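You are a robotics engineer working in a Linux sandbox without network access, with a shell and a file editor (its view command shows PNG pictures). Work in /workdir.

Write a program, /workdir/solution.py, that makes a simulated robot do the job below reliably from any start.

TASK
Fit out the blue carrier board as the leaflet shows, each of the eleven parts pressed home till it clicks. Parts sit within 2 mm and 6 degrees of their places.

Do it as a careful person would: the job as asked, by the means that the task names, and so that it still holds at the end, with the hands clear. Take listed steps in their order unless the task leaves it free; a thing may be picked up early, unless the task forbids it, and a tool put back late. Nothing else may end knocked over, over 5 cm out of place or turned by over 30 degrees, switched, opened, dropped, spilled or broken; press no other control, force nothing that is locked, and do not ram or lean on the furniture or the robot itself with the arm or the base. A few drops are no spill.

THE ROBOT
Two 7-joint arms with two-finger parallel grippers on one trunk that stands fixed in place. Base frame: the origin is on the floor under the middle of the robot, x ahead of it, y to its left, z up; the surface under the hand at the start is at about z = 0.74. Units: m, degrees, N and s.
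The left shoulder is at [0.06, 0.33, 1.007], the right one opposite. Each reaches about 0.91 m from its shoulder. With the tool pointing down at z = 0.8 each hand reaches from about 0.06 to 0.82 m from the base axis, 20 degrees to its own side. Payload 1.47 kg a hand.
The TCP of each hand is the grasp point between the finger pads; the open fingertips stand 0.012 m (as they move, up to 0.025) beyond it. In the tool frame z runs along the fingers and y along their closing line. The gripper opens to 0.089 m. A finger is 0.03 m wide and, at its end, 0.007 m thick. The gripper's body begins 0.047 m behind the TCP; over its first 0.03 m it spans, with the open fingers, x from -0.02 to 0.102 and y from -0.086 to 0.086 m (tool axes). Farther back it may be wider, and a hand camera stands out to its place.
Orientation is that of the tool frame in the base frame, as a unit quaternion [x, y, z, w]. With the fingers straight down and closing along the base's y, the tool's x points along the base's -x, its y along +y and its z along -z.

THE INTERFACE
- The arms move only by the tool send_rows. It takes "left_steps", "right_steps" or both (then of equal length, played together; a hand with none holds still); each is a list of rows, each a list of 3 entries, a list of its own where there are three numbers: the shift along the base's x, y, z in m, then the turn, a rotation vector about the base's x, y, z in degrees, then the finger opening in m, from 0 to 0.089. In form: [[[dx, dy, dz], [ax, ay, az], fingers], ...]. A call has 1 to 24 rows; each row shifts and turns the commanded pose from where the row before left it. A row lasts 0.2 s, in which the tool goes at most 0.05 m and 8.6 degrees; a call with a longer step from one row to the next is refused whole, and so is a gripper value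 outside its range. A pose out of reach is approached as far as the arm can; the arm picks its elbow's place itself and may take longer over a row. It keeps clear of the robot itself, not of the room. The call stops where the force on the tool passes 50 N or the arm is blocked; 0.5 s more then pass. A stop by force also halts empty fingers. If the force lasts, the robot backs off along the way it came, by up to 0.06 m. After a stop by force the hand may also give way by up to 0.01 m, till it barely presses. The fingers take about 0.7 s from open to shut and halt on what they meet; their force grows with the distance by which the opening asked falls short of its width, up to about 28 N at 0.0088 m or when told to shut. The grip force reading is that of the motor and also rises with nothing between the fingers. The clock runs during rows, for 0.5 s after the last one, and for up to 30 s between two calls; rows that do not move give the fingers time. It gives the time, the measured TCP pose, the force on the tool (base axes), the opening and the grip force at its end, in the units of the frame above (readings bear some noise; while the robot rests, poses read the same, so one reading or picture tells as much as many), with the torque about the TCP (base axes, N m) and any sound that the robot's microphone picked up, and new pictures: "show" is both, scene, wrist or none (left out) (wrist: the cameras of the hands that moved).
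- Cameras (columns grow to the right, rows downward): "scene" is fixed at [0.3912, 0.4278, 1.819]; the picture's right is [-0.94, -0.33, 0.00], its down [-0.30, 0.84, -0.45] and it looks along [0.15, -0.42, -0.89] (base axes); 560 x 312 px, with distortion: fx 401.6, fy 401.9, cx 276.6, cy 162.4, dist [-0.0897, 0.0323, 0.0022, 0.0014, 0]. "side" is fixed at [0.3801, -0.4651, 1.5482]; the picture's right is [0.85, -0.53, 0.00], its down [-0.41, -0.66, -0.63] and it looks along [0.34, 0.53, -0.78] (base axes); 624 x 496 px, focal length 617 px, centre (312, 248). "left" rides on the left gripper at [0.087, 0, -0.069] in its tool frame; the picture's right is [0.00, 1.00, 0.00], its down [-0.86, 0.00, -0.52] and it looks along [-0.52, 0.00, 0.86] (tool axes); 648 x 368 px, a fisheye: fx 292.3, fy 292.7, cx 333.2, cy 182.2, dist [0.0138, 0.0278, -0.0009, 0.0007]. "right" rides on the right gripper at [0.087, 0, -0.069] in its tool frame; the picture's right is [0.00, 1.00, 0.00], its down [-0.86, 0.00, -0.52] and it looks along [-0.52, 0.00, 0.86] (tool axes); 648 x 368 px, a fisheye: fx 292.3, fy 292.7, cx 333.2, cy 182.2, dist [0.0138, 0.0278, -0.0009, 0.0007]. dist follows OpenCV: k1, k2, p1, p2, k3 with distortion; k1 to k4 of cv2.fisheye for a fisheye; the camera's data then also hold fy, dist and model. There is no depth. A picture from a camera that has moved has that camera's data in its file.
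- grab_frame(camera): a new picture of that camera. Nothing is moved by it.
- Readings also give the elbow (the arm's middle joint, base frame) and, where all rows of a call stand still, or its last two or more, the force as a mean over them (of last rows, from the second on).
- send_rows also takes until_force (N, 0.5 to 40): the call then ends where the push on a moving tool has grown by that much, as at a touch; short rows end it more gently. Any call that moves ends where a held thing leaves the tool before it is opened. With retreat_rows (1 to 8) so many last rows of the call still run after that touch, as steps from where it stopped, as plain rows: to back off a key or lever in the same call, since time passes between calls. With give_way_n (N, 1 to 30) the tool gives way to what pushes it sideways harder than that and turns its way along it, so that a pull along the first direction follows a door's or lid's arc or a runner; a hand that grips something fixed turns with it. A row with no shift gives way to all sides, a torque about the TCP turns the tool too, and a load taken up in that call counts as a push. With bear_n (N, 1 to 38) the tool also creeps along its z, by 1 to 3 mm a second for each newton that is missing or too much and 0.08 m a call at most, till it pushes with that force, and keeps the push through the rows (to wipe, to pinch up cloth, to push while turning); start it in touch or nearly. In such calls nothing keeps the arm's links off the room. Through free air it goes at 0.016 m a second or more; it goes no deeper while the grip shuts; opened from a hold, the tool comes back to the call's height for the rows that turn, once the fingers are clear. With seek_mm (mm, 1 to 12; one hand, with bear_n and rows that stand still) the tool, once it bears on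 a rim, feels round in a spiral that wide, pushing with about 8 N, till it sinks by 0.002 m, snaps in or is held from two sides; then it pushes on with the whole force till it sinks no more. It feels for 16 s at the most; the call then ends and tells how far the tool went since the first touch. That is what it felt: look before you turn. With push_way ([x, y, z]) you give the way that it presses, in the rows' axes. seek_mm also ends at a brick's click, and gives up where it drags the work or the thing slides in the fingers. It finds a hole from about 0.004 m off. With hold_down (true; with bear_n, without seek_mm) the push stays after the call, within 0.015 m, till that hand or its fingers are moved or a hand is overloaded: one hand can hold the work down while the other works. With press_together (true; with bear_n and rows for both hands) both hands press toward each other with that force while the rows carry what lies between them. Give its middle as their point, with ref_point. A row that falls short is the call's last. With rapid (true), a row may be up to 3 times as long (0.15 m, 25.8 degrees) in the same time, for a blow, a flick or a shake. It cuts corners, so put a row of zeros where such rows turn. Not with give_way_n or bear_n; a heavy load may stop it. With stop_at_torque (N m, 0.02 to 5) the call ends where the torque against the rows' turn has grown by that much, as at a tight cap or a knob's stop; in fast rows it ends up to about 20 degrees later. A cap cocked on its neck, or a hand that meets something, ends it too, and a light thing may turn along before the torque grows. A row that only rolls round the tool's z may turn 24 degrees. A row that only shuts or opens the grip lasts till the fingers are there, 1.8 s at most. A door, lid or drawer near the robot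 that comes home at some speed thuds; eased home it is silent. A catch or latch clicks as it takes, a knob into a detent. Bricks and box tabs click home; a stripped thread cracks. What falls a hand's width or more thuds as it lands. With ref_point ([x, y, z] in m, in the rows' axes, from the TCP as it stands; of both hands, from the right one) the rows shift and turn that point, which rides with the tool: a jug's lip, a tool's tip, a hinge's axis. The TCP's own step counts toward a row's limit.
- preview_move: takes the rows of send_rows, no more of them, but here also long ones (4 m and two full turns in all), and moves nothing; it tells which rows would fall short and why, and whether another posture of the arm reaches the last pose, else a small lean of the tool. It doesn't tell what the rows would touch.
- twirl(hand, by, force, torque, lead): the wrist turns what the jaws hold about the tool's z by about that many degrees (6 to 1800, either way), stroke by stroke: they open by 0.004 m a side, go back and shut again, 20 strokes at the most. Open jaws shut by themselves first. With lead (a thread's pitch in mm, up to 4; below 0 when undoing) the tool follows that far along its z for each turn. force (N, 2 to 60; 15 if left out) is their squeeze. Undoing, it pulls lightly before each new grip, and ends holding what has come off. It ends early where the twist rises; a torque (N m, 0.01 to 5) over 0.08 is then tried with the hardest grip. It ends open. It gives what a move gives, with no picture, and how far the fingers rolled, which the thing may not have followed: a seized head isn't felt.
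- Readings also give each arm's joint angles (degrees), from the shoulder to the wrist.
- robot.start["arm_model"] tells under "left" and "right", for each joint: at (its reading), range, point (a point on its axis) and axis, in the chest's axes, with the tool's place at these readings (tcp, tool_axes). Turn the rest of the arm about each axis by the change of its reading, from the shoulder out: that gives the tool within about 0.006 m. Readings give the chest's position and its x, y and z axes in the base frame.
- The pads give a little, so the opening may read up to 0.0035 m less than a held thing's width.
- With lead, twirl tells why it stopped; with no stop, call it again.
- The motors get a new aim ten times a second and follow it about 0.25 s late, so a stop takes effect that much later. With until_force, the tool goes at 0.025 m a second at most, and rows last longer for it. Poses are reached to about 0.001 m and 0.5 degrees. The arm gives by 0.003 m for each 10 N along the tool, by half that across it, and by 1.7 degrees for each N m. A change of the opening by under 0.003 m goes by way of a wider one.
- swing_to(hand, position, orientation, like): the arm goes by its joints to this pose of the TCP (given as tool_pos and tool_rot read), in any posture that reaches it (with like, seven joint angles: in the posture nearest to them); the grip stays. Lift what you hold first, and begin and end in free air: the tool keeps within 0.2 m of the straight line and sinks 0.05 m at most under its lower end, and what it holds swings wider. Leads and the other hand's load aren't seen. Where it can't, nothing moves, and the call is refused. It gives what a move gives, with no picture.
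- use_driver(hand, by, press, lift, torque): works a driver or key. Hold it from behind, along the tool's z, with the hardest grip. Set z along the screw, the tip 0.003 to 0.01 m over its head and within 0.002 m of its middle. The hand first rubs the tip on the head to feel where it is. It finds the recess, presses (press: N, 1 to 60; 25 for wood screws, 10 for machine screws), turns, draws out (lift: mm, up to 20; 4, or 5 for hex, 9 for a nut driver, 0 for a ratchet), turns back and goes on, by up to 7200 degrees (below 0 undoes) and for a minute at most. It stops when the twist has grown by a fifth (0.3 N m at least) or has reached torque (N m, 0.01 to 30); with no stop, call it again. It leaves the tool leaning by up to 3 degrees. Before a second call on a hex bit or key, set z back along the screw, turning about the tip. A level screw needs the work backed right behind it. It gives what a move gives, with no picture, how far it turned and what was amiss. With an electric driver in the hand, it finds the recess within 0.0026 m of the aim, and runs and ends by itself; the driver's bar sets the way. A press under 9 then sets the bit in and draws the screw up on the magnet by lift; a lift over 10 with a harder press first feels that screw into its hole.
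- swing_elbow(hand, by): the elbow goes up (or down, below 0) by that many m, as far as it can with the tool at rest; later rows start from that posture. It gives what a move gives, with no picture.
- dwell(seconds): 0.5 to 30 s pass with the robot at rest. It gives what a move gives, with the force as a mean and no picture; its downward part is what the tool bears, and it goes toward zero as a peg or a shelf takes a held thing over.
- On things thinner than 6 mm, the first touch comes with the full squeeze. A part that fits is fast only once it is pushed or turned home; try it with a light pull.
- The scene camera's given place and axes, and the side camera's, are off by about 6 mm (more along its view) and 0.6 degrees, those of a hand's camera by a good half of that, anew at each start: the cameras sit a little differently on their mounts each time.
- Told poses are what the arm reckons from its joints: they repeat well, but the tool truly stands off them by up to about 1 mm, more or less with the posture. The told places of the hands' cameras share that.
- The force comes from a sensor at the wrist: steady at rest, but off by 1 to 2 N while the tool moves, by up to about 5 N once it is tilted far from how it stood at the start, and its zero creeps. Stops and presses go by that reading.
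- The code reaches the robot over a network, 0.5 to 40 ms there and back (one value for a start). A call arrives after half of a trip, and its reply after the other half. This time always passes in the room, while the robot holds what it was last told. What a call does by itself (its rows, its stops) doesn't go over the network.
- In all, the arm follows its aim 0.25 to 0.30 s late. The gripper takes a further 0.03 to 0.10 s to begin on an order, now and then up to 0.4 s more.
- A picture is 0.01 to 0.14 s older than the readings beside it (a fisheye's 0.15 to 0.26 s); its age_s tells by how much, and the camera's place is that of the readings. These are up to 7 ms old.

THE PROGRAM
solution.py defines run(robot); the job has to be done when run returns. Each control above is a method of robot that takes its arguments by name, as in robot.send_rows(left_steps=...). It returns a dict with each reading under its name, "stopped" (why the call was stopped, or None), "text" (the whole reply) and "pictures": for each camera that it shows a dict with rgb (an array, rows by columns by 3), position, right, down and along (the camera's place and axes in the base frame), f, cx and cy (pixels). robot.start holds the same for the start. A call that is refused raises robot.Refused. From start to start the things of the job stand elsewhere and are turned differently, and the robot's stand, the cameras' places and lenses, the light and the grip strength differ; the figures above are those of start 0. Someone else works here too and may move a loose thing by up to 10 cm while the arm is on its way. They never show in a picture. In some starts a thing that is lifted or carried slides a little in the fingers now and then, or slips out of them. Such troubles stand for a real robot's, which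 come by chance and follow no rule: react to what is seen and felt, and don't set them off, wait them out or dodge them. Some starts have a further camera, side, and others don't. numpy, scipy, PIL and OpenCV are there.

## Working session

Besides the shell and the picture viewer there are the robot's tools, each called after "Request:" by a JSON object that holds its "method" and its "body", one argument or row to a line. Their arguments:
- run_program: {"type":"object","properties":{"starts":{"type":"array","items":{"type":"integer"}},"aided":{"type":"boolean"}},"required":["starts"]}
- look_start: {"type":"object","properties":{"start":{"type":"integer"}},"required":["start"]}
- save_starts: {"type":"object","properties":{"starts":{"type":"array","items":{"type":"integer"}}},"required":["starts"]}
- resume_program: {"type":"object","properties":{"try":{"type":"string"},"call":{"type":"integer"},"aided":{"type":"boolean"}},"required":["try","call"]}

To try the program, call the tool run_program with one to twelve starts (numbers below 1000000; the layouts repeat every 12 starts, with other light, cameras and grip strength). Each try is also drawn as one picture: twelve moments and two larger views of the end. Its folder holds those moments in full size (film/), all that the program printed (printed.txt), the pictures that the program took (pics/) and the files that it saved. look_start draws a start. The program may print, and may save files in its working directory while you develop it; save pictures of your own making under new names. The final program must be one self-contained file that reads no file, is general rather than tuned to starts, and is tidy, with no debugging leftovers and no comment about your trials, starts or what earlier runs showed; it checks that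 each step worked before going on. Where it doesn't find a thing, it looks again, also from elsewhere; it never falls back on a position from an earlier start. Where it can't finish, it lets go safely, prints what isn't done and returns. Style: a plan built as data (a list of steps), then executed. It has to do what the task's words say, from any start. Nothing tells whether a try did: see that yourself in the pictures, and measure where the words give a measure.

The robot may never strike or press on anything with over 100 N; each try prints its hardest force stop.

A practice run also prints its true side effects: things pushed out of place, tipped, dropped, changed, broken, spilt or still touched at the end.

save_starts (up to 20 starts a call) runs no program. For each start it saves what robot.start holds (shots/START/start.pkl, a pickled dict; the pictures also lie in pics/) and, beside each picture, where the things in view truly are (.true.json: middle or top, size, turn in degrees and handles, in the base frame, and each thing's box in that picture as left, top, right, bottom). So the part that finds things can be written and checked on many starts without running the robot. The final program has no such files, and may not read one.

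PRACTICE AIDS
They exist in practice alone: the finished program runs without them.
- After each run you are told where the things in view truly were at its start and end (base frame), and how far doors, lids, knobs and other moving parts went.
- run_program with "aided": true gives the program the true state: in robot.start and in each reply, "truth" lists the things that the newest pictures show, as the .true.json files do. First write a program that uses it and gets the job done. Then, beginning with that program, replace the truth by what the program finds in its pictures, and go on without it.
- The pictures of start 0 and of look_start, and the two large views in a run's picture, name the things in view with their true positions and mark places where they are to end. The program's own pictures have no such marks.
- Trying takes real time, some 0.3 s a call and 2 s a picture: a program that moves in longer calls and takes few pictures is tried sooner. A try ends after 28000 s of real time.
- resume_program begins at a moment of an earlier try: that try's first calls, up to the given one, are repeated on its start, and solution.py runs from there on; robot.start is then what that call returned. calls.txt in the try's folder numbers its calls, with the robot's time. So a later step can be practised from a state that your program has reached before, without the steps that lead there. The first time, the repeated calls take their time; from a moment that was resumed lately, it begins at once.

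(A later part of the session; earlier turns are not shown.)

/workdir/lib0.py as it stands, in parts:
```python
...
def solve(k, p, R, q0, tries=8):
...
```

View /workdir/v/a.png

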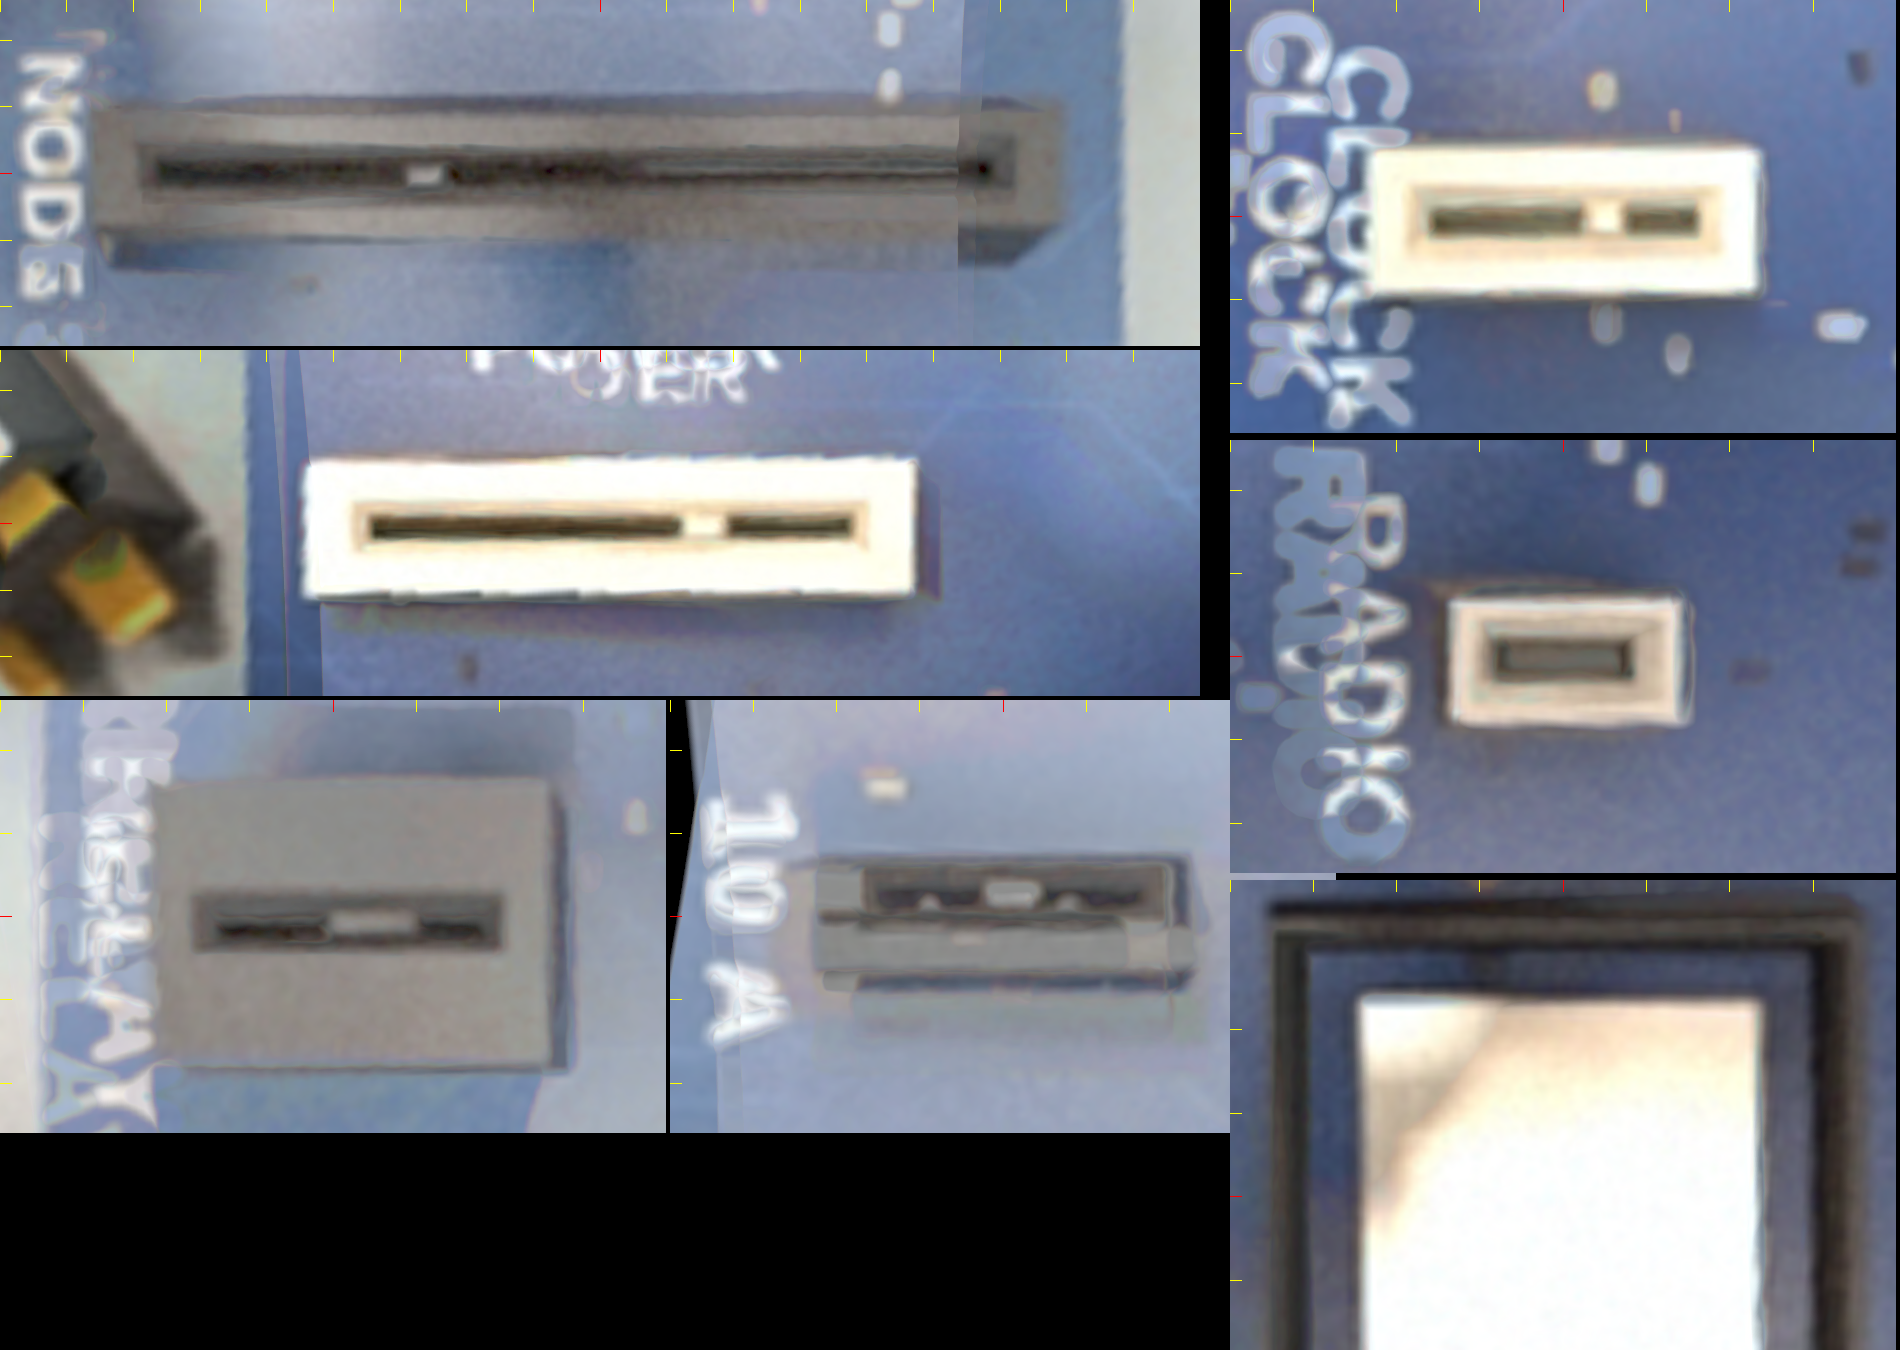

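```bash
mkdir -p /workdir/src; cd /workdir
cat > src/10_geometry.py <<'EOF'
"""Fits out the carrier board: finds the eleven parts, stands up those that lie, and presses each home."""
import itertools
from dataclasses import dataclass, field

import cv2
import numpy as np
from scipy import ndimage
from scipy.spatial.transform import Rotation

MM = 0.001
DEG = np.pi / 180
EX, EY, EZ = np.eye(3)


class Trouble(Exception):
    """A step did not work out as it should."""


# ---------------------------------------------------------------- poses (4 x 4 matrices)

def spin(axis, angle):
    """The matrix of a turn about a unit axis, in radians."""
    x, y, z = axis
    cross = np.array([[0, -z, y], [z, 0, -x], [-y, x, 0]])
    return np.eye(3) + np.sin(angle) * cross + (1 - np.cos(angle)) * cross @ cross


def pose(place=(0, 0, 0), axes=None):
    T = np.eye(4)
    T[:3, 3] = place
    if axes is not None:
        T[:3, :3] = axes
    return T


def turned(axis, degrees):
    return pose(axes=spin(axis, degrees * DEG))


def inverse(T):
    return pose(-T[:3, :3].T @ T[:3, 3], T[:3, :3].T)


def carry(T, points):
    return points @ T[:3, :3].T + T[:3, 3]


def shifted(T, by):
    """The pose moved along the base axes."""
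    return pose(T[:3, 3] + by, T[:3, :3])


def twist(v):
    """The pose given by a shift and a rotation vector."""
    angle = np.linalg.norm(v[3:])
    return pose(v[:3], spin(v[3:] / angle, angle) if angle > 1e-12 else None)


def nudged(T, v):
    """The pose shifted and turned about its own origin, along the outer axes."""
    return pose(T[:3, 3] + v[:3], twist(v)[:3, :3] @ T[:3, :3])


def difference(A, B):
    """The shift and rotation vector that nudge pose A into pose B."""
    return np.r_[B[:3, 3] - A[:3, 3], Rotation.from_matrix(B[:3, :3] @ A[:3, :3].T).as_rotvec()]


def gap(A, B):
    """How far two poses are apart, in m and degrees."""
    v = difference(A, B)
    return np.linalg.norm(v[:3]), np.linalg.norm(v[3:]) / DEG


def unit(v):
    return v / (np.linalg.norm(v, axis=-1, keepdims=True) + 1e-12)


def spread(shift_mm, turn_deg):
    """Standard deviations of a pose."""
    return np.r_[np.ones(3) * shift_mm * MM, np.ones(3) * turn_deg * DEG]


# ---------------------------------------------------------------- shapes

COLOURS = {
    "table": (190, 190, 190), "pcb": (60, 90, 150), "black": (45, 43, 42), "chip": (75, 72, 68),
    "cream": (235, 228, 200), "white": (235, 235, 235), "steel": (165, 165, 168), "mirror": (190, 190, 190),
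    "red": (175, 45, 40), "yellow": (205, 165, 40), "green": (55, 130, 65), "orange": (215, 100, 40),
    "blue": (55, 110, 195), "purple": (130, 65, 155), "grey": (150, 148, 150), "gold": (190, 150, 60),
    "copper": (160, 85, 45), "wood": (215, 165, 105), "card": (45, 105, 55), "fins": (50, 80, 130),
    "finger": (35, 34, 33), "unknown": (128, 128, 128),
}
PAINT = {name: index for index, name in enumerate(COLOURS)}
SHADES = np.log((np.array(list(COLOURS.values())) + 12) / 202.0)


def box(x, y, z, colour):
    """A box in mm; x and y are each a (from, to) pair or a width about zero."""
    x, y = [(-a / 2, a / 2) if np.isscalar(a) else a for a in (x, y)]
    return (x[0], y[0], z[0]), (x[1], y[1], z[1]), colour


def about(middle, width):
    return middle - width / 2, middle + width / 2


class Shape:
    """Coloured boxes, with sample points on their edges and faces."""

    def __init__(self, boxes, step=1.5):
        self.low = np.array([b[0] for b in boxes]) * MM
        self.high = np.array([b[1] for b in boxes]) * MM
        self.paint = np.array([PAINT[b[2]] for b in boxes])
        self.bounds = np.array([self.low.min(0), self.high.max(0)])
        self.middle = self.bounds.mean(0)
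        self.corners = np.array([c for a, b in zip(self.low, self.high) for c in itertools.product(*zip(a, b))])
        if step:
            self.edges, self.ways = self._sample_edges(step * MM)
            self.faces = self._sample_faces(2 * step * MM)

    @staticmethod
    def _ticks(a, b, step):
        count = max(1, round((b - a) / step))
        return a + (np.arange(count) + 0.5) * (b - a) / count

    def _sample_edges(self, step):
        points, ways = [], []
        for low, high in zip(self.low, self.high):
            for axis in np.flatnonzero(high - low > step):
                spans = list(zip(low, high))
                spans[axis] = self._ticks(low[axis], high[axis], step)
                new = list(itertools.product(*spans))
                points += new
                ways += [np.eye(3)[axis]] * len(new)
        return np.array(points), np.array(ways)

    def _sample_faces(self, step):
        points = []
        for low, high in zip(self.low, self.high):
            for axis in range(3):
                spans = [self._ticks(a, b, step) for a, b in zip(low, high)]
                spans[axis] = (low[axis], high[axis])
                points += itertools.product(*spans)
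        return np.array(points)

    def hit(self, eye, rays):
        """Distance, paint and face axis where unit rays first meet the shape."""
        scale = 1 / np.where(np.abs(rays) < 1e-9, 1e-9, rays)
        entry, near, far = [], -np.inf, np.inf
        for axis in range(3):
            a = np.outer(scale[:, axis], self.low[:, axis] - eye[axis])
            b = np.outer(scale[:, axis], self.high[:, axis] - eye[axis])
            entry.append(np.minimum(a, b))
            near, far = np.maximum(near, entry[-1]), np.minimum(far, np.maximum(a, b))
        near[(near > far) | (near < 0)] = np.inf
        rows, first = np.arange(len(rays)), near.argmin(1)
        return near[rows, first], self.paint[first], np.argmax([e[rows, first] for e in entry], 0)

    def clearance(self, points):
        """The distance of each point from the shape; below zero inside it."""
        out = np.maximum(self.low - points[:, None], points[:, None] - self.high)
        return (np.linalg.norm(np.maximum(out, 0), axis=2) + np.minimum(out.max(2), 0)).min(1)


def trace(scene, eye, points):
    """Distance, paint and a face tag of what is seen toward each point; a scene lists (shape, pose)."""
    rays = unit(points - eye)
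    depth = np.full(len(rays), np.inf)
    paint, tag = np.full(len(rays), PAINT["table"]), np.full(len(rays), -1)
    for index, (shape, T) in enumerate(scene):
        to_middle = carry(T, shape.middle) - eye
        radius = np.linalg.norm(shape.bounds[1] - shape.middle)
        near = np.flatnonzero(to_middle @ to_middle - (rays @ to_middle) ** 2 < radius ** 2)
        if len(near):
            distance, colour, axis = shape.hit(carry(inverse(T), eye), rays[near] @ T[:3, :3])
            first = distance < depth[near]
            near = near[first]
            depth[near], paint[near], tag[near] = distance[first], colour[first], (index * 3 + axis)[first]
    return depth, paint, tag


EOF
cat > src/30_vision.py <<'EOF'
# ---------------------------------------------------------------- pictures

class View:
    """A picture from a hand camera, with the pose of the camera and the gripper in front of it."""

    def __init__(self, picture, side, opening, mounts):
        u, _, v = np.linalg.svd(np.column_stack([picture["right"], picture["down"], picture["along"]]))
        self.told = pose(picture["position"], u @ v)
        self.tool = self.told @ inverse(CAMERA)
        self.side, self.opening, self.mounts = side, opening, mounts
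        self.offset = np.zeros(6)
        self.focal = np.array([picture["f"], picture["fy"]])
        self.centre = np.array([picture["cx"], picture["cy"]])
        self.bend = np.array(picture["dist"])
        self.image = cv2.GaussianBlur(picture["rgb"].astype(np.float32), (0, 0), 0.6)
        self.white = self._table_colour()
        self.scene = []

    def _table_colour(self):
        """The commonest pale colour in the picture."""
        pixels = self.image[::3, ::3].reshape(-1, 3)
        pixels = pixels[(pixels.max(1) < 250) & (pixels.min(1) > 50)]
        hue = np.log(pixels[:, [0, 2]] / pixels[:, 1:2])
        count, a, b = np.histogram2d(*hue.T, bins=35, range=[(-0.25, 0.4), (-0.4, 0.25)])
        i, j = np.unravel_index(ndimage.gaussian_filter(count, 1).argmax(), count.shape)
        return np.median(pixels[np.abs(hue - [a[i:i + 2].mean(), b[j:j + 2].mean()]).max(1) < 0.05], 0)

    @property
    def camera(self):
        return nudged(self.told, self.offset) @ twist(self.mounts[self.side])

    @property
    def eye(self):
        return self.camera[:3, 3]

    def _distorted(self, angle):
        return angle * np.polyval(np.r_[self.bend[::-1], 1], angle ** 2)

    def pixels(self, local):
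        """The pixels of points given in the camera's own axes."""
        across = np.hypot(local[..., 0], local[..., 1]) + 1e-12
        scale = self._distorted(np.arctan2(across, local[..., 2])) / across
        return local[..., :2] * scale[..., None] * self.focal + self.centre

    def project(self, points):
        return self.pixels(carry(inverse(self.camera), points))

    def inside(self, pixels, margin=3):
        size = np.array(self.image.shape[1::-1])
        return (((pixels > margin) & (pixels < size - 1 - margin)).all(-1)
                & (np.linalg.norm(pixels - self.centre, axis=-1) < 325 - margin))

    def sample(self, pixels):
        """The colours at a two-dimensional array of pixels."""
        pixels = pixels.astype(np.float32)
        return cv2.remap(self.image, pixels[..., 0], pixels[..., 1], cv2.INTER_CUBIC, borderMode=cv2.BORDER_REPLICATE)

    def shades(self, colours):
        """Colours as logarithms against the table's."""
        return np.log((np.maximum(colours, 0) * (190 / self.white) + 12) / 202)


class Outline:
    """The edges of a shape that a view should show, and the picture's edges next to them."""

    def __init__(self, view, shape, T, scene):
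        self.view = view
        eye, scene = view.eye, [(shape, T)] + scene
        points = carry(T, shape.edges)
        keep = np.flatnonzero(view.inside(view.project(points)))
        distance = np.linalg.norm(points - eye, axis=1)
        keep = keep[trace(scene, eye, points[keep])[0] > distance[keep] - 0.1 * MM]
        ways = shape.ways[keep] @ T[:3, :3].T
        across = np.cross(unit(points[keep] - eye), ways)
        side = unit(across) * distance[keep, None] * 0.7 / view.focal[0]
        _, paint_a, tag_a = trace(scene, eye, points[keep] + side)
        _, paint_b, tag_b = trace(scene, eye, points[keep] - side)
        real = (((paint_a != paint_b) | (tag_a != tag_b)) & (np.linalg.norm(across, axis=1) > 0.25)
                & (paint_a != PAINT["unknown"]) & (paint_b != PAINT["unknown"]))
        self.points, self.ways = shape.edges[keep[real]], shape.ways[keep[real]]
        self.sides = side[real] @ T[:3, :3]
        self.paints = np.column_stack([paint_a, paint_b])[real]
        self.crease = self.paints[:, 0] == self.paints[:, 1]
        step = SHADES[self.paints[:, 0]] - SHADES[self.paints[:, 1]]
        shading = np.where((self.paints == PAINT["mirror"]).any(1), 1.5, 0.55)[:, None]
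        self.contrasts = unit(np.array([step + shading, step - shading]))

    def place(self, local):
        """Pixels, tangents and normals of the edge points, given the shape's pose in the camera."""
        at = self.view.pixels(carry(local, self.points))
        along = unit(self.view.pixels(carry(local, self.points + self.ways * 0.1 * MM)) - at)
        side = self.view.pixels(carry(local, self.points + self.sides)) - at
        return at, along, unit(side - along * (side * along).sum(1, keepdims=True))

    def measure(self, local, reach):
        """Looks along each normal for the best edge of the right colours within reach pixels."""
        at, along, self.normals = self.place(local)
        steps = np.arange(-reach - 1.5, reach + 1.6, 0.5)
        line = at[:, None] + steps[:, None] * self.normals[:, None]
        colours = np.mean([self.view.sample(line + k * along[:, None]) for k in (-1.5, -0.5, 0.5, 1.5)], 0)
        slope = (colours[:, 4:] - colours[:, :-4]) / self.view.white
        strength = np.einsum("nsc,knc->kns", slope, self.contrasts).max(0).clip(0)
        level = (colours[:, 4:] + colours[:, :-4]).mean(2) / self.view.white.mean() / 2
        relative = strength / (level.clip(0) + 0.15)
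        steps = steps[3:-3]
        peak = (strength[:, 1:-1] >= strength[:, :-2]) & (strength[:, 1:-1] > strength[:, 2:])
        merit = peak * relative[:, 1:-1] / (relative[:, 1:-1] + 0.3) * np.exp(-(steps / reach) ** 2)
        rows, best = np.arange(len(at)), merit.argmax(1)
        a, b, c = (strength[rows, best + k] for k in range(3))
        offset = steps[best] + (0.25 * (a - c) / np.minimum(a - 2 * b + c, -1e-9)).clip(-0.25, 0.25)
        self.found = at + offset[:, None] * self.normals
        sharp = (peak[rows, best] * relative[rows, best + 1]) ** 2
        self.weights = sharp / (sharp + 0.12 ** 2) * np.where(self.crease, 0.4, 1.0)

    def misfit(self, local):
        return ((self.view.pixels(carry(local, self.points)) - self.found) * self.normals).sum(1)

    def support(self, local):
        """How many of the edge points lie on an edge in the picture, and how many should."""
        if not len(self.points):
            return np.zeros(2)
        self.measure(local, 2.0)
        return np.array([self.weights @ np.exp(-(self.misfit(local) / 0.9) ** 2),
                         np.where(self.crease, 0.4, 1.0).sum()])


def adjust(outlines, locate, values, deviations, reaches):
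    """Fits parameters, with a prior about zero, so that the outlines lie on the pictures' edges.

    locate(values) gives, for each outline, the pose of its shape in its camera.
    """
    values = values.copy()
    for reach in reaches:
        poses = locate(values)
        used = [i for i, outline in enumerate(outlines) if len(outline.points) > 3]
        if not used:
            break
        for i in used:
            outlines[i].measure(poses[i], reach)

        def misfits(at):
            return np.concatenate([outlines[i].misfit(at[i]) for i in used])

        errors = misfits(poses)
        slopes = np.column_stack([(misfits(locate(values + 1e-6 * e)) - errors) / 1e-6 for e in np.eye(len(values))])
        trust = np.concatenate([outlines[i].weights * min(1.0, 150 / len(outlines[i].points)) for i in used])
        change = np.zeros(len(values))
        for _ in range(4):
            weights = trust / (1 + ((errors + slopes @ change) / (0.2 + 0.2 * reach)) ** 2) / (0.6 + 0.2 * reach) ** 2
            normal = slopes.T @ (slopes * weights[:, None]) + np.diag(deviations ** -2.0)
            change = -np.linalg.solve(normal, slopes.T @ (weights * errors) + values / deviations ** 2)
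        values += change
    return values


EOF
cat > dev.py <<'EOF'
import glob, pickle, sys, time, json
def load(upto='99'):
    return ''.join(open(f).read() for f in sorted(glob.glob('/workdir/src/*.py')) if f.split('/')[-1] < upto)
exec(compile(load(), 'src', 'exec'))
np.set_printoptions(precision=4, suppress=True, linewidth=170)
def save(n, im): cv2.imwrite(n, np.ascontiguousarray(im[..., ::-1]) if im.ndim == 3 else im)
def grid(ims, n):
    ims = list(ims)
    while len(ims) % n: ims.append(ims[0] * 0)
    return np.vstack([np.hstack(ims[i:i + n]) for i in range(0, len(ims), n)])
def overlay(v, items, centre=None, half=None, size=400, scene=None, gamma=0.75, dots=True):
    """items: (shape,T); crop about a world point with half-size in m"""
    if centre is None: o = np.zeros(2); k = size / 648; sh = (size, int(368 * k))
    else:
        c = v.project(np.array(centre)); h = half / np.linalg.norm(v.eye - centre) * 292; o = c - h; k = size / (2 * h); sh = (size, size)
    im = cv2.warpAffine(v.image, np.array([[k, 0, -k * o[0]], [0, k, -k * o[1]]]), sh, flags=cv2.INTER_CUBIC)
    im = (255 * (im.clip(0, 255) / 255) ** gamma).astype(np.uint8)
    for s, T in items if dots else []:
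        ol = Outline(v, s, T, [x for x in (v.scene if scene is None else scene) if x[0] is not s])
        for p in (v.project(carry(T, ol.points)) - o) * k:
            cv2.circle(im, (int(p[0] * 16), int(p[1] * 16)), 16, (0, 255, 255), -1, cv2.LINE_AA, 4)
    return im
EOF
cat > src/20_models.py <<'EOF'
CAMERA = pose((0.087, 0, -0.069), np.array([[0, 1, 0], [-0.8562, 0, -0.5166], [-0.5166, 0, 0.8562]]).T)
def tip_length(opening):
    return np.sqrt(0.0544 ** 2 - (opening / 2 - 0.009) ** 2) - 0.0292
EOF
python3 - <<'EOF'
from dev import *
for r in ['004','005']:
    log=pickle.load(open(f'runs/{r}_start8/log.pkl','rb'))
    for side in ['left','right']:
        D=[]
        for l in log:
            if l[0]!=side: continue
            v=View(l[3],side,0.089,{side:np.zeros(6)})
            T=pose(l[2][side+'_tool_pos'],Rotation.from_quat(l[2][side+'_tool_rot']).as_matrix())
            D.append(difference(CAMERA,inverse(T)@v.told))
        print(side,np.mean(D,0)*1000,np.std(D,0)*1000,v.white)
EOF
```

```text
left [-0.2717 -0.0071 -0.1369  0.089  -0.6365 -1.5554] [0.3763 0.3309 0.196  0.9966 1.3238 0.6905] [190.0157 199.3045 196.3006]
right [-0.3365  0.0925 -0.5629 -0.2593 -0.5398 -1.5915] [0.9044 0.8597 0.162  1.397  1.1953 0.782 ] [220.4616 217.4462 206.9985]
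left [-0.281  -0.2    -0.1091 -0.2174  0.5603  0.5541] [0.0363 0.     0.0301 0.0325 0.     0.0339] [190.1525 204.2567 203.5146]
right [-0.5587  1.0664 -0.5001  0.2383 -2.0838 -2.1004] [0.0001 0.0001 0.0433 0.013  0.     0.0464] [223.654  216.5972 204.571 ]
```

```bash
cd /workdir; python3 - <<'EOF'
from dev import *
log=pickle.load(open(f'runs/004_start8/log.pkl','rb'))
for side in ['left','right']:
    A=[];b=[];A2=[];b2=[]
    for i,l in enumerate(log):
        if l[0]!=side: continue
        v=View(l[3],side,0.089,{side:np.zeros(6)})
        T=pose(l[2][side+'_tool_pos'],Rotation.from_quat(l[2][side+'_tool_rot']).as_matrix())
        d=difference(T@CAMERA,v.told)*1000
        if len(A)<8: print(side,l[2][side+'_tool_pos'],l[2][side+'_tool_rot'],d)
        A.append(np.hstack([np.eye(3),T[:3,:3]])[:2]); b.append(d[:2]); b2.append(d[3:5])
    A=np.vstack(A)[:,[0,1,3,4]]
    for bb in (b,b2):
        x,res,_,_=np.linalg.lstsq(A,np.concatenate(bb),rcond=None); print(x,np.sqrt(res/len(A)))
for s in range(6):
    st=pickle.load(open(f'shots/{s}/start.pkl','rb'))
    for side in ['left','right']:
        v=View(st['pictures'][side],side,0.089,{side:np.zeros(6)})
        T=pose(st[side+'_tool_pos'],Rotation.from_quat(st[side+'_tool_rot']).as_matrix())
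        m=st['arm_model'][side]; M=pose(np.array(m['tcp'])+st['chest position'],np.array(m['tool_axes']).T)
        print(s,side,difference(T@CAMERA,v.told)*1000,difference(T,M)*1000)
EOF
```

```text
left [0.351, 0.4496, 1.0005] [0.0, 1.0, 0.001, 0.0] [-0.1    -0.462   0.6001  0.0009 -1.3909  1.8529]
left [0.5726, 0.0003, 0.8146] [0.001, 1.0, 0.002, 0.001] [ 0.0379 -0.2985  0.1743  0.2215 -2.1707  1.6965]
left [0.5231, 0.0496, 0.8148] [0.707, -0.707, 0.0, -0.001] [-0.3025  0.0975  0.1232  1.3622  0.3286  2.1803]
left [0.5223, -0.0501, 0.8154] [0.706, 0.708, -0.001, -0.001] [-0.0491 -0.3999  0.1999  1.1692 -1.7245  0.3631]
left [0.4731, 0.0001, 0.8149] [1.0, 0.0, -0.002, 0.0] [-0.6753 -0.4    -0.0514  0.8234 -1.4447  1.0032]
left [0.573, -0.0801, 0.8152] [-0.003, 1.0, 0.001, -0.002] [-0.0787 -0.1405  0.5532 -0.0113 -0.2792  0.7979]
left [0.5228, -0.0297, 0.815] [-0.707, 0.708, 0.0, -0.001] [-0.4747 -0.0976 -0.0229  1.9957 -1.8536  0.6354]
left [0.5228, -0.1299, 0.8154] [0.708, 0.707, 0.0, 0.0] [-0.123  -1.0999  0.2     1.1659 -0.4663  0.5095]
[-0.2963 -0.3394 -0.2987 -0.0051] [0.1564]
[ 0.8076 -1.0649  0.0776 -0.5585] [0.6969]
right [0.574, 0.0009, 0.8152] [0.003, 1.0, 0.0, 0.0] [ 0.4984  1.178   0.5     0.5641 -2.2395  1.9528]
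right [0.5232, 0.0497, 0.8149] [-0.706, 0.708, -0.003, -0.001] [ 0.4414  1.5076  0.5095  2.5971 -2.263   3.1956]
right [0.5229, -0.0505, 0.8152] [0.708, 0.706, 0.001, -0.003] [ 0.1586  1.2924  0.6095  0.6691 -3.2599  2.1948]
right [0.4732, 0.0006, 0.8146] [1.0, 0.0, -0.002, -0.001] [ 0.0247  0.9377  0.8487  1.1841 -1.0864  1.9202]
right [0.5725, -0.0798, 0.8145] [0.001, 1.0, -0.003, 0.0] [ 0.6994  1.112   0.5018  1.7218 -1.8308  1.8988]
right [0.5226, -0.0307, 0.8149] [0.708, -0.706, -0.001, -0.001] [ 0.1536  1.7945  0.7464 -0.4946 -1.3169  0.8956]
right [0.5223, -0.1301, 0.8149] [0.705, 0.71, 0.0, 0.002] [ 0.5102  0.8082  0.4474 -0.2213 -1.5588  0.6146]
right [0.4726, -0.0797, 0.8151] [1.0, 0.0, -0.002, -0.002] [ 0.1247  1.0753  0.7491  1.5317 -0.3927  1.444 ]
[ 0.3987  1.1581 -0.3159  0.0315] [0.1731]
[ 0.8229 -1.2688 -0.2153 -0.4718] [0.7435]
0 left [-0.2002 -0.126   0.1     0.0925 -0.4457 -1.3326] [ 0.2    -0.2    -0.      0.0008 -0.75   -1.3   ]
0 right [1.1    0.7    0.3    0.7683 0.1889 0.3638] [-0.1 -0.2  0.   0.6 -0.5  0.4]
1 left [ 1.1    -0.3     0.4     0.1576 -0.2229  1.9191] [ 0.3 -0.4 -0.2  0.4  0.2 -0.2]
1 right [-1.0622  0.1     0.7741  0.0142 -0.1951  1.3018] [-0.1    -0.2     0.1     0.0008  0.4    -0.8   ]
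2 left [ 0.2377 -0.8259  0.3741  0.1816  0.6629  0.4179] [ 0.     -0.5    -0.     -0.2996  1.0997 -1.5003]
2 right [0.2    1.262  0.3001 1.7017 0.1393 2.0199] [-0.2    -0.3    -0.1     1.      0.0002  0.2   ]
3 left [ 0.5998  0.374   0.1     0.4326 -1.526  -1.6022] [ 0.3    -0.3     0.     -0.0999 -0.1001 -1.1   ]
3 right [-0.1    -1.4     0.6     0.1187 -1.6638 -0.017 ] [-0.2 -0.4 -0.1 -0.2 -0.   0.2]
4 left [-0.3382  0.7643 -0.0739 -1.1432 -0.249  -0.4914] [ 0.      0.1    -0.2    -0.5006 -0.7997  0.1997]
4 right [ 1.4    -0.9     0.6    -0.6078  0.3602 -0.7109] [-0.3 -0.1 -0.1  0.3 -0.3 -0.1]
5 left [ 0.4    -0.3     0.3     0.6092  0.7204 -0.4222] [ 0.  -0.1 -0.1  0.1  0.4 -0. ]
5 right [-0.4     1.      0.6     0.254  -0.806  -0.9128] [-0.2 -0.1  0.  -0.3 -0.8 -0.6]
```

```bash
cd /workdir; cat >> dev.py <<'EOF'
def refit_faces(obs, boxes, step, keyf=None, fixed=(), reach=2.0, prior=0.5):
    """obs: list of (view, T, scene); every distinct (axis, value, group) is one unknown; returns shifts in mm"""
    S = Shape(boxes, step); keys = {}; rows = []; rhs = []; W = []
    for v, T, scene in obs:
        ol = Outline(v, S, T, scene)
        if len(ol.points) < 4: continue
        loc = inverse(v.camera) @ T; ol.measure(loc, reach); e = ol.misfit(loc)
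        J = [(ol.misfit(loc @ pose(a * 1e-5)) - e) * 100 for a in np.eye(3)]
        P = ol.points[:, None]
        on = (np.isclose(P, S.low, atol=1e-7) | np.isclose(P, S.high, atol=1e-7)) & (ol.ways[:, None] < .5)
        within = ((P > S.low - 1e-7) & (P < S.high + 1e-7)).all(2)
        bi = ((on.sum(2) == 2) & within).argmax(1)
        for n in range(len(e)):
            r = {}
            for a in range(3):
                if ol.ways[n, a] < .5:
                    k = ('xyz'[a], round(ol.points[n, a] * 1000, 2), keyf(bi[n]) if keyf and a < 2 else '')
                    if k[:2] not in fixed: r[keys.setdefault(k, len(keys))] = J[a][n]
            rows.append(r); rhs.append(e[n]); W.append(ol.weights[n])
    A = np.zeros((len(rows), len(keys)), np.float32)
    for i, r in enumerate(rows):
        for k, x in r.items(): A[i, k] = x
    e = np.array(rhs); W = np.array(W); x = np.zeros(len(keys))
    for _ in range(8):
        w = W / (1 + ((e + A @ x) / 0.5) ** 2)
        x = -np.linalg.solve(A.T @ (A * w[:, None]) + np.eye(len(x)) / prior ** 2, A.T @ (w * e))
    return {k: (round(k[1] + x[i], 2), int((A[:, i] != 0) @ w)) for k, i in keys.items()}, np.median(np.abs(e + A @ x))
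def show_faces(res, mn=8):
    G = {}
    for k, v in sorted(res[0].items(), key=lambda kv: (str(kv[0][2]), kv[0][0], kv[0][1])):
        if v[1] >= mn: G.setdefault((k[2], k[0]), []).append(f'{k[1]:g}>{v[0]:g}')
    for k, v in G.items(): print(k, ' '.join(v))
    print('median residual', res[1])
EOF
cat > src/20_models.py <<'EOF'
# ---------------------------------------------------------------- the hand

CAMERA = pose((0.087, 0, -0.069), np.array([[0, 1, 0], [-0.8562, 0, -0.5166], [-0.5166, 0, 0.8562]]).T)
DOWN = np.diag([-1.0, 1.0, -1.0])


def tip_length(opening):
    """How far the fingertips stand beyond the TCP; they swing on an arc."""
    return np.sqrt(0.0544 ** 2 - (opening / 2 - 0.009) ** 2) - 0.0292


def finger_boxes(opening):
    tip, half = tip_length(opening) / MM, opening / 2 / MM
    boxes = []
    for sign in (-1, 1):
        def span(a, b):
            return sorted((sign * (half + a), sign * (half + b)))
        boxes += [box(30, span(0, 7), (tip - 38, tip), "finger"),
                  box(20, span(7, 13.5), (tip - 38, tip - 7), "finger"),
                  box(32, span(1, 20), (tip - 56, tip - 37), "unknown"),
                  box(32, span(-8, 42), (tip - 80, tip - 49), "unknown")]
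    return boxes


def board_boxes():
    boxes = [box(230, 171, (-1.6, 0), "pcb")]
    for y in (60, 20, -20, -60):
        boxes += [box(about(72, 72.4), about(y, 9), (0, 8), "black"), box(about(-8, 12), about(y, 12), (0, 1), "chip")]
    boxes += [box(about(-84, 45.4), about(60, 10), (0, 9), "cream"), box(about(-92, 23.6), about(20, 17), (0, 10.5), "black"),
              box(about(-92, 22), about(-20, 7.6), (0, 9.5), "black"), box(about(-92, 22), about(-60, 7.6), (0, 9.5), "black"),
              box(about(-47, 23.2), about(-20, 8.6), (0, 8.5), "cream"), box(about(-47, 14), about(-60, 7.4), (0, 8.8), "steel"),
              box(about(-50, 24), about(26, 24), (0, 2), "mirror"),
              box((-67.4, -65.4), about(26, 34.8), (0, 4), "black"), box((-34.6, -32.6), about(26, 34.8), (0, 4), "black"),
              box(about(-50, 34.8), (8.6, 10.6), (0, 4), "black"), box(about(-50, 34.8), (41.4, 43.4), (0, 4), "black"),
              box(230, (85.5, 91), (-20, 0.1), "steel"), box(230, (-91, -85.5), (-20, 0.1), "steel"),
              box(230, (91, 103), (-20, -18), "steel"), box(230, (-103, -91), (-20, -18), "steel")]
    return boxes


EOF
cat > fit1.py <<'EOF'
from dev import *
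log=pickle.load(open(f'runs/004_start8/log.pkl','rb'))
x,V=pickle.load(open('ba0.pkl','rb'))
mounts={'left':x[:6].copy(),'right':x[6:12].copy()}
views=[View(log[i][3],log[i][0],0.0888,mounts) for i in V]
for j,v in enumerate(views):
    v.offset[:3]=x[13:].reshape(-1,3)[j]
    v.scene=[(Shape(finger_boxes(v.opening),0),v.camera@inverse(twist(mounts[v.side]))@inverse(CAMERA))]
B=pose([0.5872,-0.0388,x[12]])
boxes=board_boxes()
S=Shape(boxes,3)
t=time.time()
for v in views:
    ol=Outline(v,S,B,v.scene)
    v.offset=adjust([ol],lambda p:[inverse(nudged(v.told,p)@twist(mounts[v.side]))@B],v.offset,spread(2,0.3),(3,2,1.5))
    s=ol.support(inverse(v.camera)@B); print(round(s[0]/s[1],2),end=' ')
print(time.time()-t)
show_faces(refit_faces([(v,B,v.scene) for v in views],boxes,3,keyf=lambda i:int(i),fixed=[('z',0)]),20)
for side in mounts:
    A=[];Cc=[]
    for i,v in zip(V,views):
        if v.side!=side: continue
        l=log[i];T=pose(l[2][side+'_tool_pos'],Rotation.from_quat(l[2][side+'_tool_rot']).as_matrix())
        A.append(v.offset); Cc.append(difference(T@CAMERA,nudged(v.told,v.offset)))
    print(side,'cam',np.mean(A,0)*1e3,np.std(A,0)*1e3,'\n  tool',np.mean(Cc,0)*1e3,np.std(Cc,0)*1e3)
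save('v/a.png',grid([overlay(views[i],[(S,B)],size=960) for i in (0,3,9,21)],2))
pickle.dump((mounts,{i:v.offset for i,v in zip(V,views)},B),open('cal8.pkl','wb'))
EOF
python3 fit1.py
```

```text
0.59 0.61 0.59 0.57 0.59 0.57 0.59 0.57 0.53 0.51 0.56 0.59 0.56 0.53 0.57 0.6 0.61 0.64 0.64 0.61 0.61 0.6 0.57 0.61 0.62 0.52 0.57 0.59 0.62 0.53 0.61 0.62 0.9743514060974121
('', 'z') -18>-17.78 0.1>0.25 1>0.3 2>1.61 4>3.74 8>9.01 8.5>8.6 8.8>9.38 9>9.3 9.5>10.3 10.5>10.45
(0, 'x') -115>-114.7 115>114.66
(0, 'y') -85.5>-85.55 85.5>85.61
(1, 'x') 35.8>34.94 108.2>106.78
(1, 'y') 55.5>55.01 64.5>64.58
(10, 'x') -103.8>-103.97 -80.2>-80.01
(10, 'y') 11.5>11.36 28.5>28.47
(11, 'x') -103>-102.97 -81>-81.03
(11, 'y') -23.8>-24.01 -16.2>-15.93
(12, 'x') -103>-102.83 -81>-81
(12, 'y') -63.8>-63.89 -56.2>-55.73
(13, 'x') -58.6>-58.65 -35.4>-35.48
(13, 'y') -24.3>-24.24 -15.7>-15.61
(14, 'x') -54>-53.9 -40>-40.2
(14, 'y') -63.7>-63.63 -56.3>-56.12
(15, 'x') -62>-61.99 -38>-38.23
(15, 'y') 14>14.16 38>37.78
(16, 'x') -67.4>-67.48 -65.4>-65.35
(16, 'y') 8.6>8.16
(17, 'x') -34.6>-34.85 -32.6>-32.5
(17, 'y') 8.6>8.29 43.4>43.55
(18, 'y') 8.6>8.23 10.6>10.71
(19, 'y') 41.4>41.15 43.4>43.55
(2, 'x') -14>-14.22 -2>-1.86
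(2, 'y') 54>53.67 66>65.89
(20, 'y') 85.5>85.47 91>91.23
(21, 'y') -91>-91.2 -85.5>-85.42
(22, 'y') 103>102.69
(23, 'y') -103>-102.83
(3, 'x') 35.8>34.84 108.2>106.85
(3, 'y') 15.5>15.19 24.5>24.69
(4, 'x') -14>-14.29 -2>-1.89
(4, 'y') 14>13.69 26>26.03
(5, 'x') 35.8>34.68 108.2>106.94
(5, 'y') -24.5>-24.7 -15.5>-15.21
(6, 'x') -14>-14.29 -2>-1.87
(6, 'y') -26>-26.13 -14>-13.73
(7, 'x') 35.8>34.91 108.2>106.96
(7, 'y') -64.5>-64.63 -55.5>-55.2
(8, 'x') -14>-14.38 -2>-1.88
(8, 'y') -66>-65.93 -54>-53.67
(9, 'x') -106.7>-106.64 -61.3>-61.32
(9, 'y') 55>54.9 65>64.86
median residual 0.2748606727136755
left cam [ 0.3141  1.0987 -0.4995 -1.2114  0.0911 -1.7011] [0.2111 0.5459 0.5084 4.8074 1.1457 0.8979] 
  tool [ 0.0242  0.7828 -0.3673 -0.136  -0.9973 -0.1882] [0.4105 0.7421 0.4503 4.6062 1.6701 1.2053]
right cam [-0.2441 -0.3634 -0.4876 -1.629   0.8122 -1.2219] [0.378  0.5728 0.5742 4.8929 1.5525 0.7688] 
  tool [ 0.1544  0.7665  0.0387 -0.6666 -0.6855  0.46  ] [0.4937 0.7514 0.6214 4.8055 2.1379 0.958 ]
```

View /workdir/v/a.png

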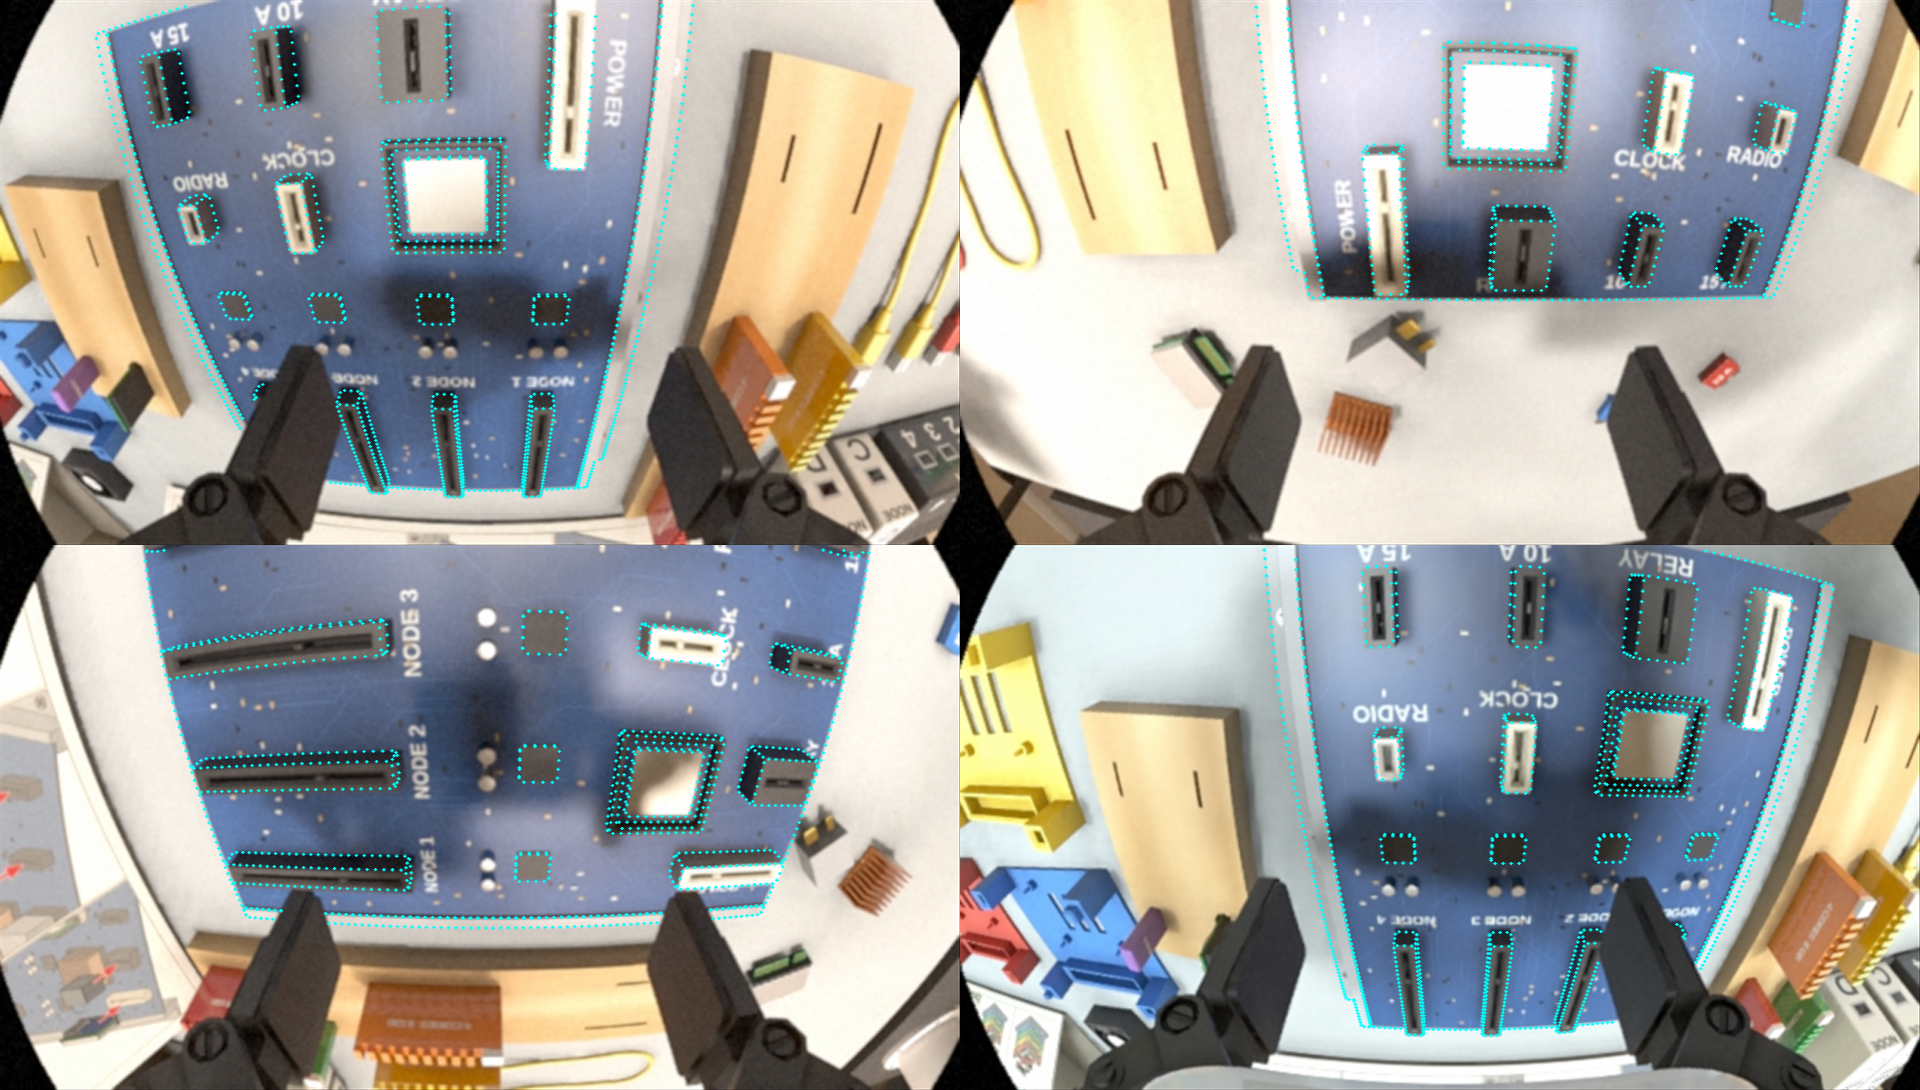

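```bash
cd /workdir; python3 - <<'EOF'
s=open('src/20_models.py').read()
a=s.index('def board_boxes')
s=s[:a]+'''def board_boxes():
    boxes = [box(230, 171, (-1.6, 0), "pcb")]
    for y in (60, 20, -20, -60):
        boxes += [box(about(71, 72), about(y, 9.2), (0, 9), "black"), box(about(-8, 12), about(y, 12), (0, 0.3), "chip")]
    boxes += [box(about(-84, 45.2), about(60, 9.8), (0, 9.5), "cream"), box(about(-92, 24), about(20, 17), (0, 10.6), "black"),
              box(about(-92, 21.8), about(-20, 8), (0, 10.4), "black"), box(about(-92, 21.8), about(-60, 8), (0, 10.4), "black"),
              box(about(-47, 23.2), about(-20, 8.6), (0, 8.7), "cream"), box(about(-47, 13.7), about(-60, 7.4), (0, 9.4), "steel"),
              box(about(-50, 23.8), about(26, 23.8), (0, 1.6), "mirror"),
              box((-67.5, -65.2), about(26, 35), (0, 3.8), "black"), box((-34.8, -32.5), about(26, 35), (0, 3.8), "black"),
              box(about(-50, 35), (8.5, 10.8), (0, 3.8), "black"), box(about(-50, 35), (41.2, 43.5), (0, 3.8), "black"),
              box(230, (85.5, 91), (-20, 0.2), "steel"), box(230, (-91, -85.5), (-20, 0.2), "steel"),
              box(230, (91, 103), (-20, -18), "steel"), box(230, (-103, -91), (-20, -18), "steel")]
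    return boxes


'''
open('src/20_models.py','w').write(s)
EOF
cat > fit1.py <<'EOF'
from dev import *
log=pickle.load(open(f'runs/004_start8/log.pkl','rb'))
mounts,offs,B=pickle.load(open('cal8.pkl','rb'))
V=list(offs)
views=[View(log[i][3],log[i][0],0.0888,mounts) for i in V]
for v in views:
    v.scene=[(Shape(finger_boxes(v.opening),0),v.tool)]
boxes=board_boxes()
S=Shape(boxes,3); obs=[]; out={}
for side in mounts:
    vs=[v for v in views if v.side==side]; ids=[i for i in V if log[i][0]==side]
    Bs=shifted(B,-np.mean([offs[i][:3] for i in ids],0))
    ols=[Outline(v,S,Bs,v.scene) for v in vs]
    def loc(p): return [inverse(nudged(v.told,p[12+6*j:18+6*j])@twist(p[:6]))@nudged(Bs,p[6:12]) for j,v in enumerate(vs)]
    p=adjust(ols,loc,np.r_[mounts[side],np.zeros(6+6*len(vs))],np.r_[spread(4,.5),spread(3,(.2,.2,1)),np.tile(spread(.2,.06),len(vs))],(3,2,1.5))
    mounts[side]=p[:6]; Bs=nudged(Bs,p[6:12]); out[side]=Bs
    Cc=[]
    for j,v in enumerate(vs):
        v.offset=p[12+6*j:18+6*j]; obs.append((v,Bs,v.scene))
        l=log[ids[j]];T=pose(l[2][side+'_tool_pos'],Rotation.from_quat(l[2][side+'_tool_rot']).as_matrix())
        Cc.append(difference(T@CAMERA,nudged(v.told,v.offset)))
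    print(side,p[:6]*1e3,Bs[:3,3],p[9:12]/DEG,'\n cam',np.std(p[12:].reshape(-1,6),0)*1e3,'\n  tool',np.mean(Cc,0)*1e3,np.std(Cc,0)*1e3)
    print(np.mean([ol.support(l) for ol,l in zip(ols,loc(p))],0))
show_faces(refit_faces(obs,boxes,3,keyf=lambda i:int(i) if i in (1,7,9,10,11,13,14) else 99,fixed=[('z',0)]),40)
pickle.dump((mounts,out),open('cal8b.pkl','wb'))
EOF
python3 fit1.py
```

```text
left [ 1.0031  2.9315 -1.0311  2.9599 -3.5558  2.9703] [ 0.5868 -0.0398  0.7585] [ 0.0994 -0.0712  0.0494] 
 cam [0.0676 0.0871 0.1035 0.4552 0.4106 0.2471] 
  tool [-0.2899 -0.3159  0.1326  1.0564 -1.1224  1.5085] [0.2724 0.2459 0.1274 0.6241 1.1652 0.8077]
[408.4777 899.8267]
right [-1.2253  0.6686  3.3534 -3.8496  7.0059 -2.5115] [ 0.5875 -0.0382  0.7614] [ 0.136  -0.1114  0.0157] 
 cam [0.0965 0.0915 0.1137 0.4943 0.446  0.2829] 
  tool [ 0.3985  1.1298  0.5259  0.9492 -1.4652  1.687 ] [0.2817 0.249  0.1877 0.8822 1.1057 0.8101]
[233.1919 862.7882]
('', 'z') -18>-18.15 0.2>0.25 0.3>-0.04 1.6>1.47 3.8>3.52 8.7>8.45 9>9.09 9.4>9.48 9.5>9.41 10.4>10.29 10.6>10.31
(1, 'x') 35>34.1 107>106
(1, 'y') 55.4>55.05 64.6>64.61
(10, 'x') -104>-103.95 -80>-79.93
(10, 'y') 11.5>11.43 28.5>28.57
(11, 'x') -102.9>-102.93 -81.1>-80.96
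(11, 'y') -24>-24.01 -16>-15.93
(13, 'x') -58.6>-58.6 -35.4>-35.48
(13, 'y') -24.3>-24.29 -15.7>-15.61
(14, 'x') -53.85>-53.88 -40.15>-40.18
(14, 'y') -63.7>-63.68 -56.3>-56.15
(7, 'x') 35>34.12 107>106.2
(7, 'y') -64.6>-64.64 -55.4>-55.2
(9, 'x') -106.6>-106.59 -61.4>-61.33
(9, 'y') 55.1>54.99 64.9>64.94
(99, 'x') -115>-114.63 -102.9>-102.9 -81.1>-80.96 -67.5>-67.49 -65.2>-65.28 -61.9>-61.93 -38.1>-38.28 -34.8>-34.82 -32.5>-32.31 -14>-14.37 -2>-1.8 35>34.16 107>106.07 115>114.23
(99, 'y') -103>-102.89 -91>-91.43 -85.5>-85.6 -66>-66.19 -64>-63.93 -56>-55.79 -54>-53.64 -26>-26.19 -24.6>-24.69 -15.4>-15.24 -14>-13.73 8.5>8.23 10.8>10.78 14>13.75 14.1>14.18 15.4>15.21 24.6>24.72 26>26.12 37.9>37.88 41.2>41.22 43.5>43.62 54>53.56 66>66.23 85.5>85.62 91>91.41 103>102.74
median residual 0.2776739666017253
```

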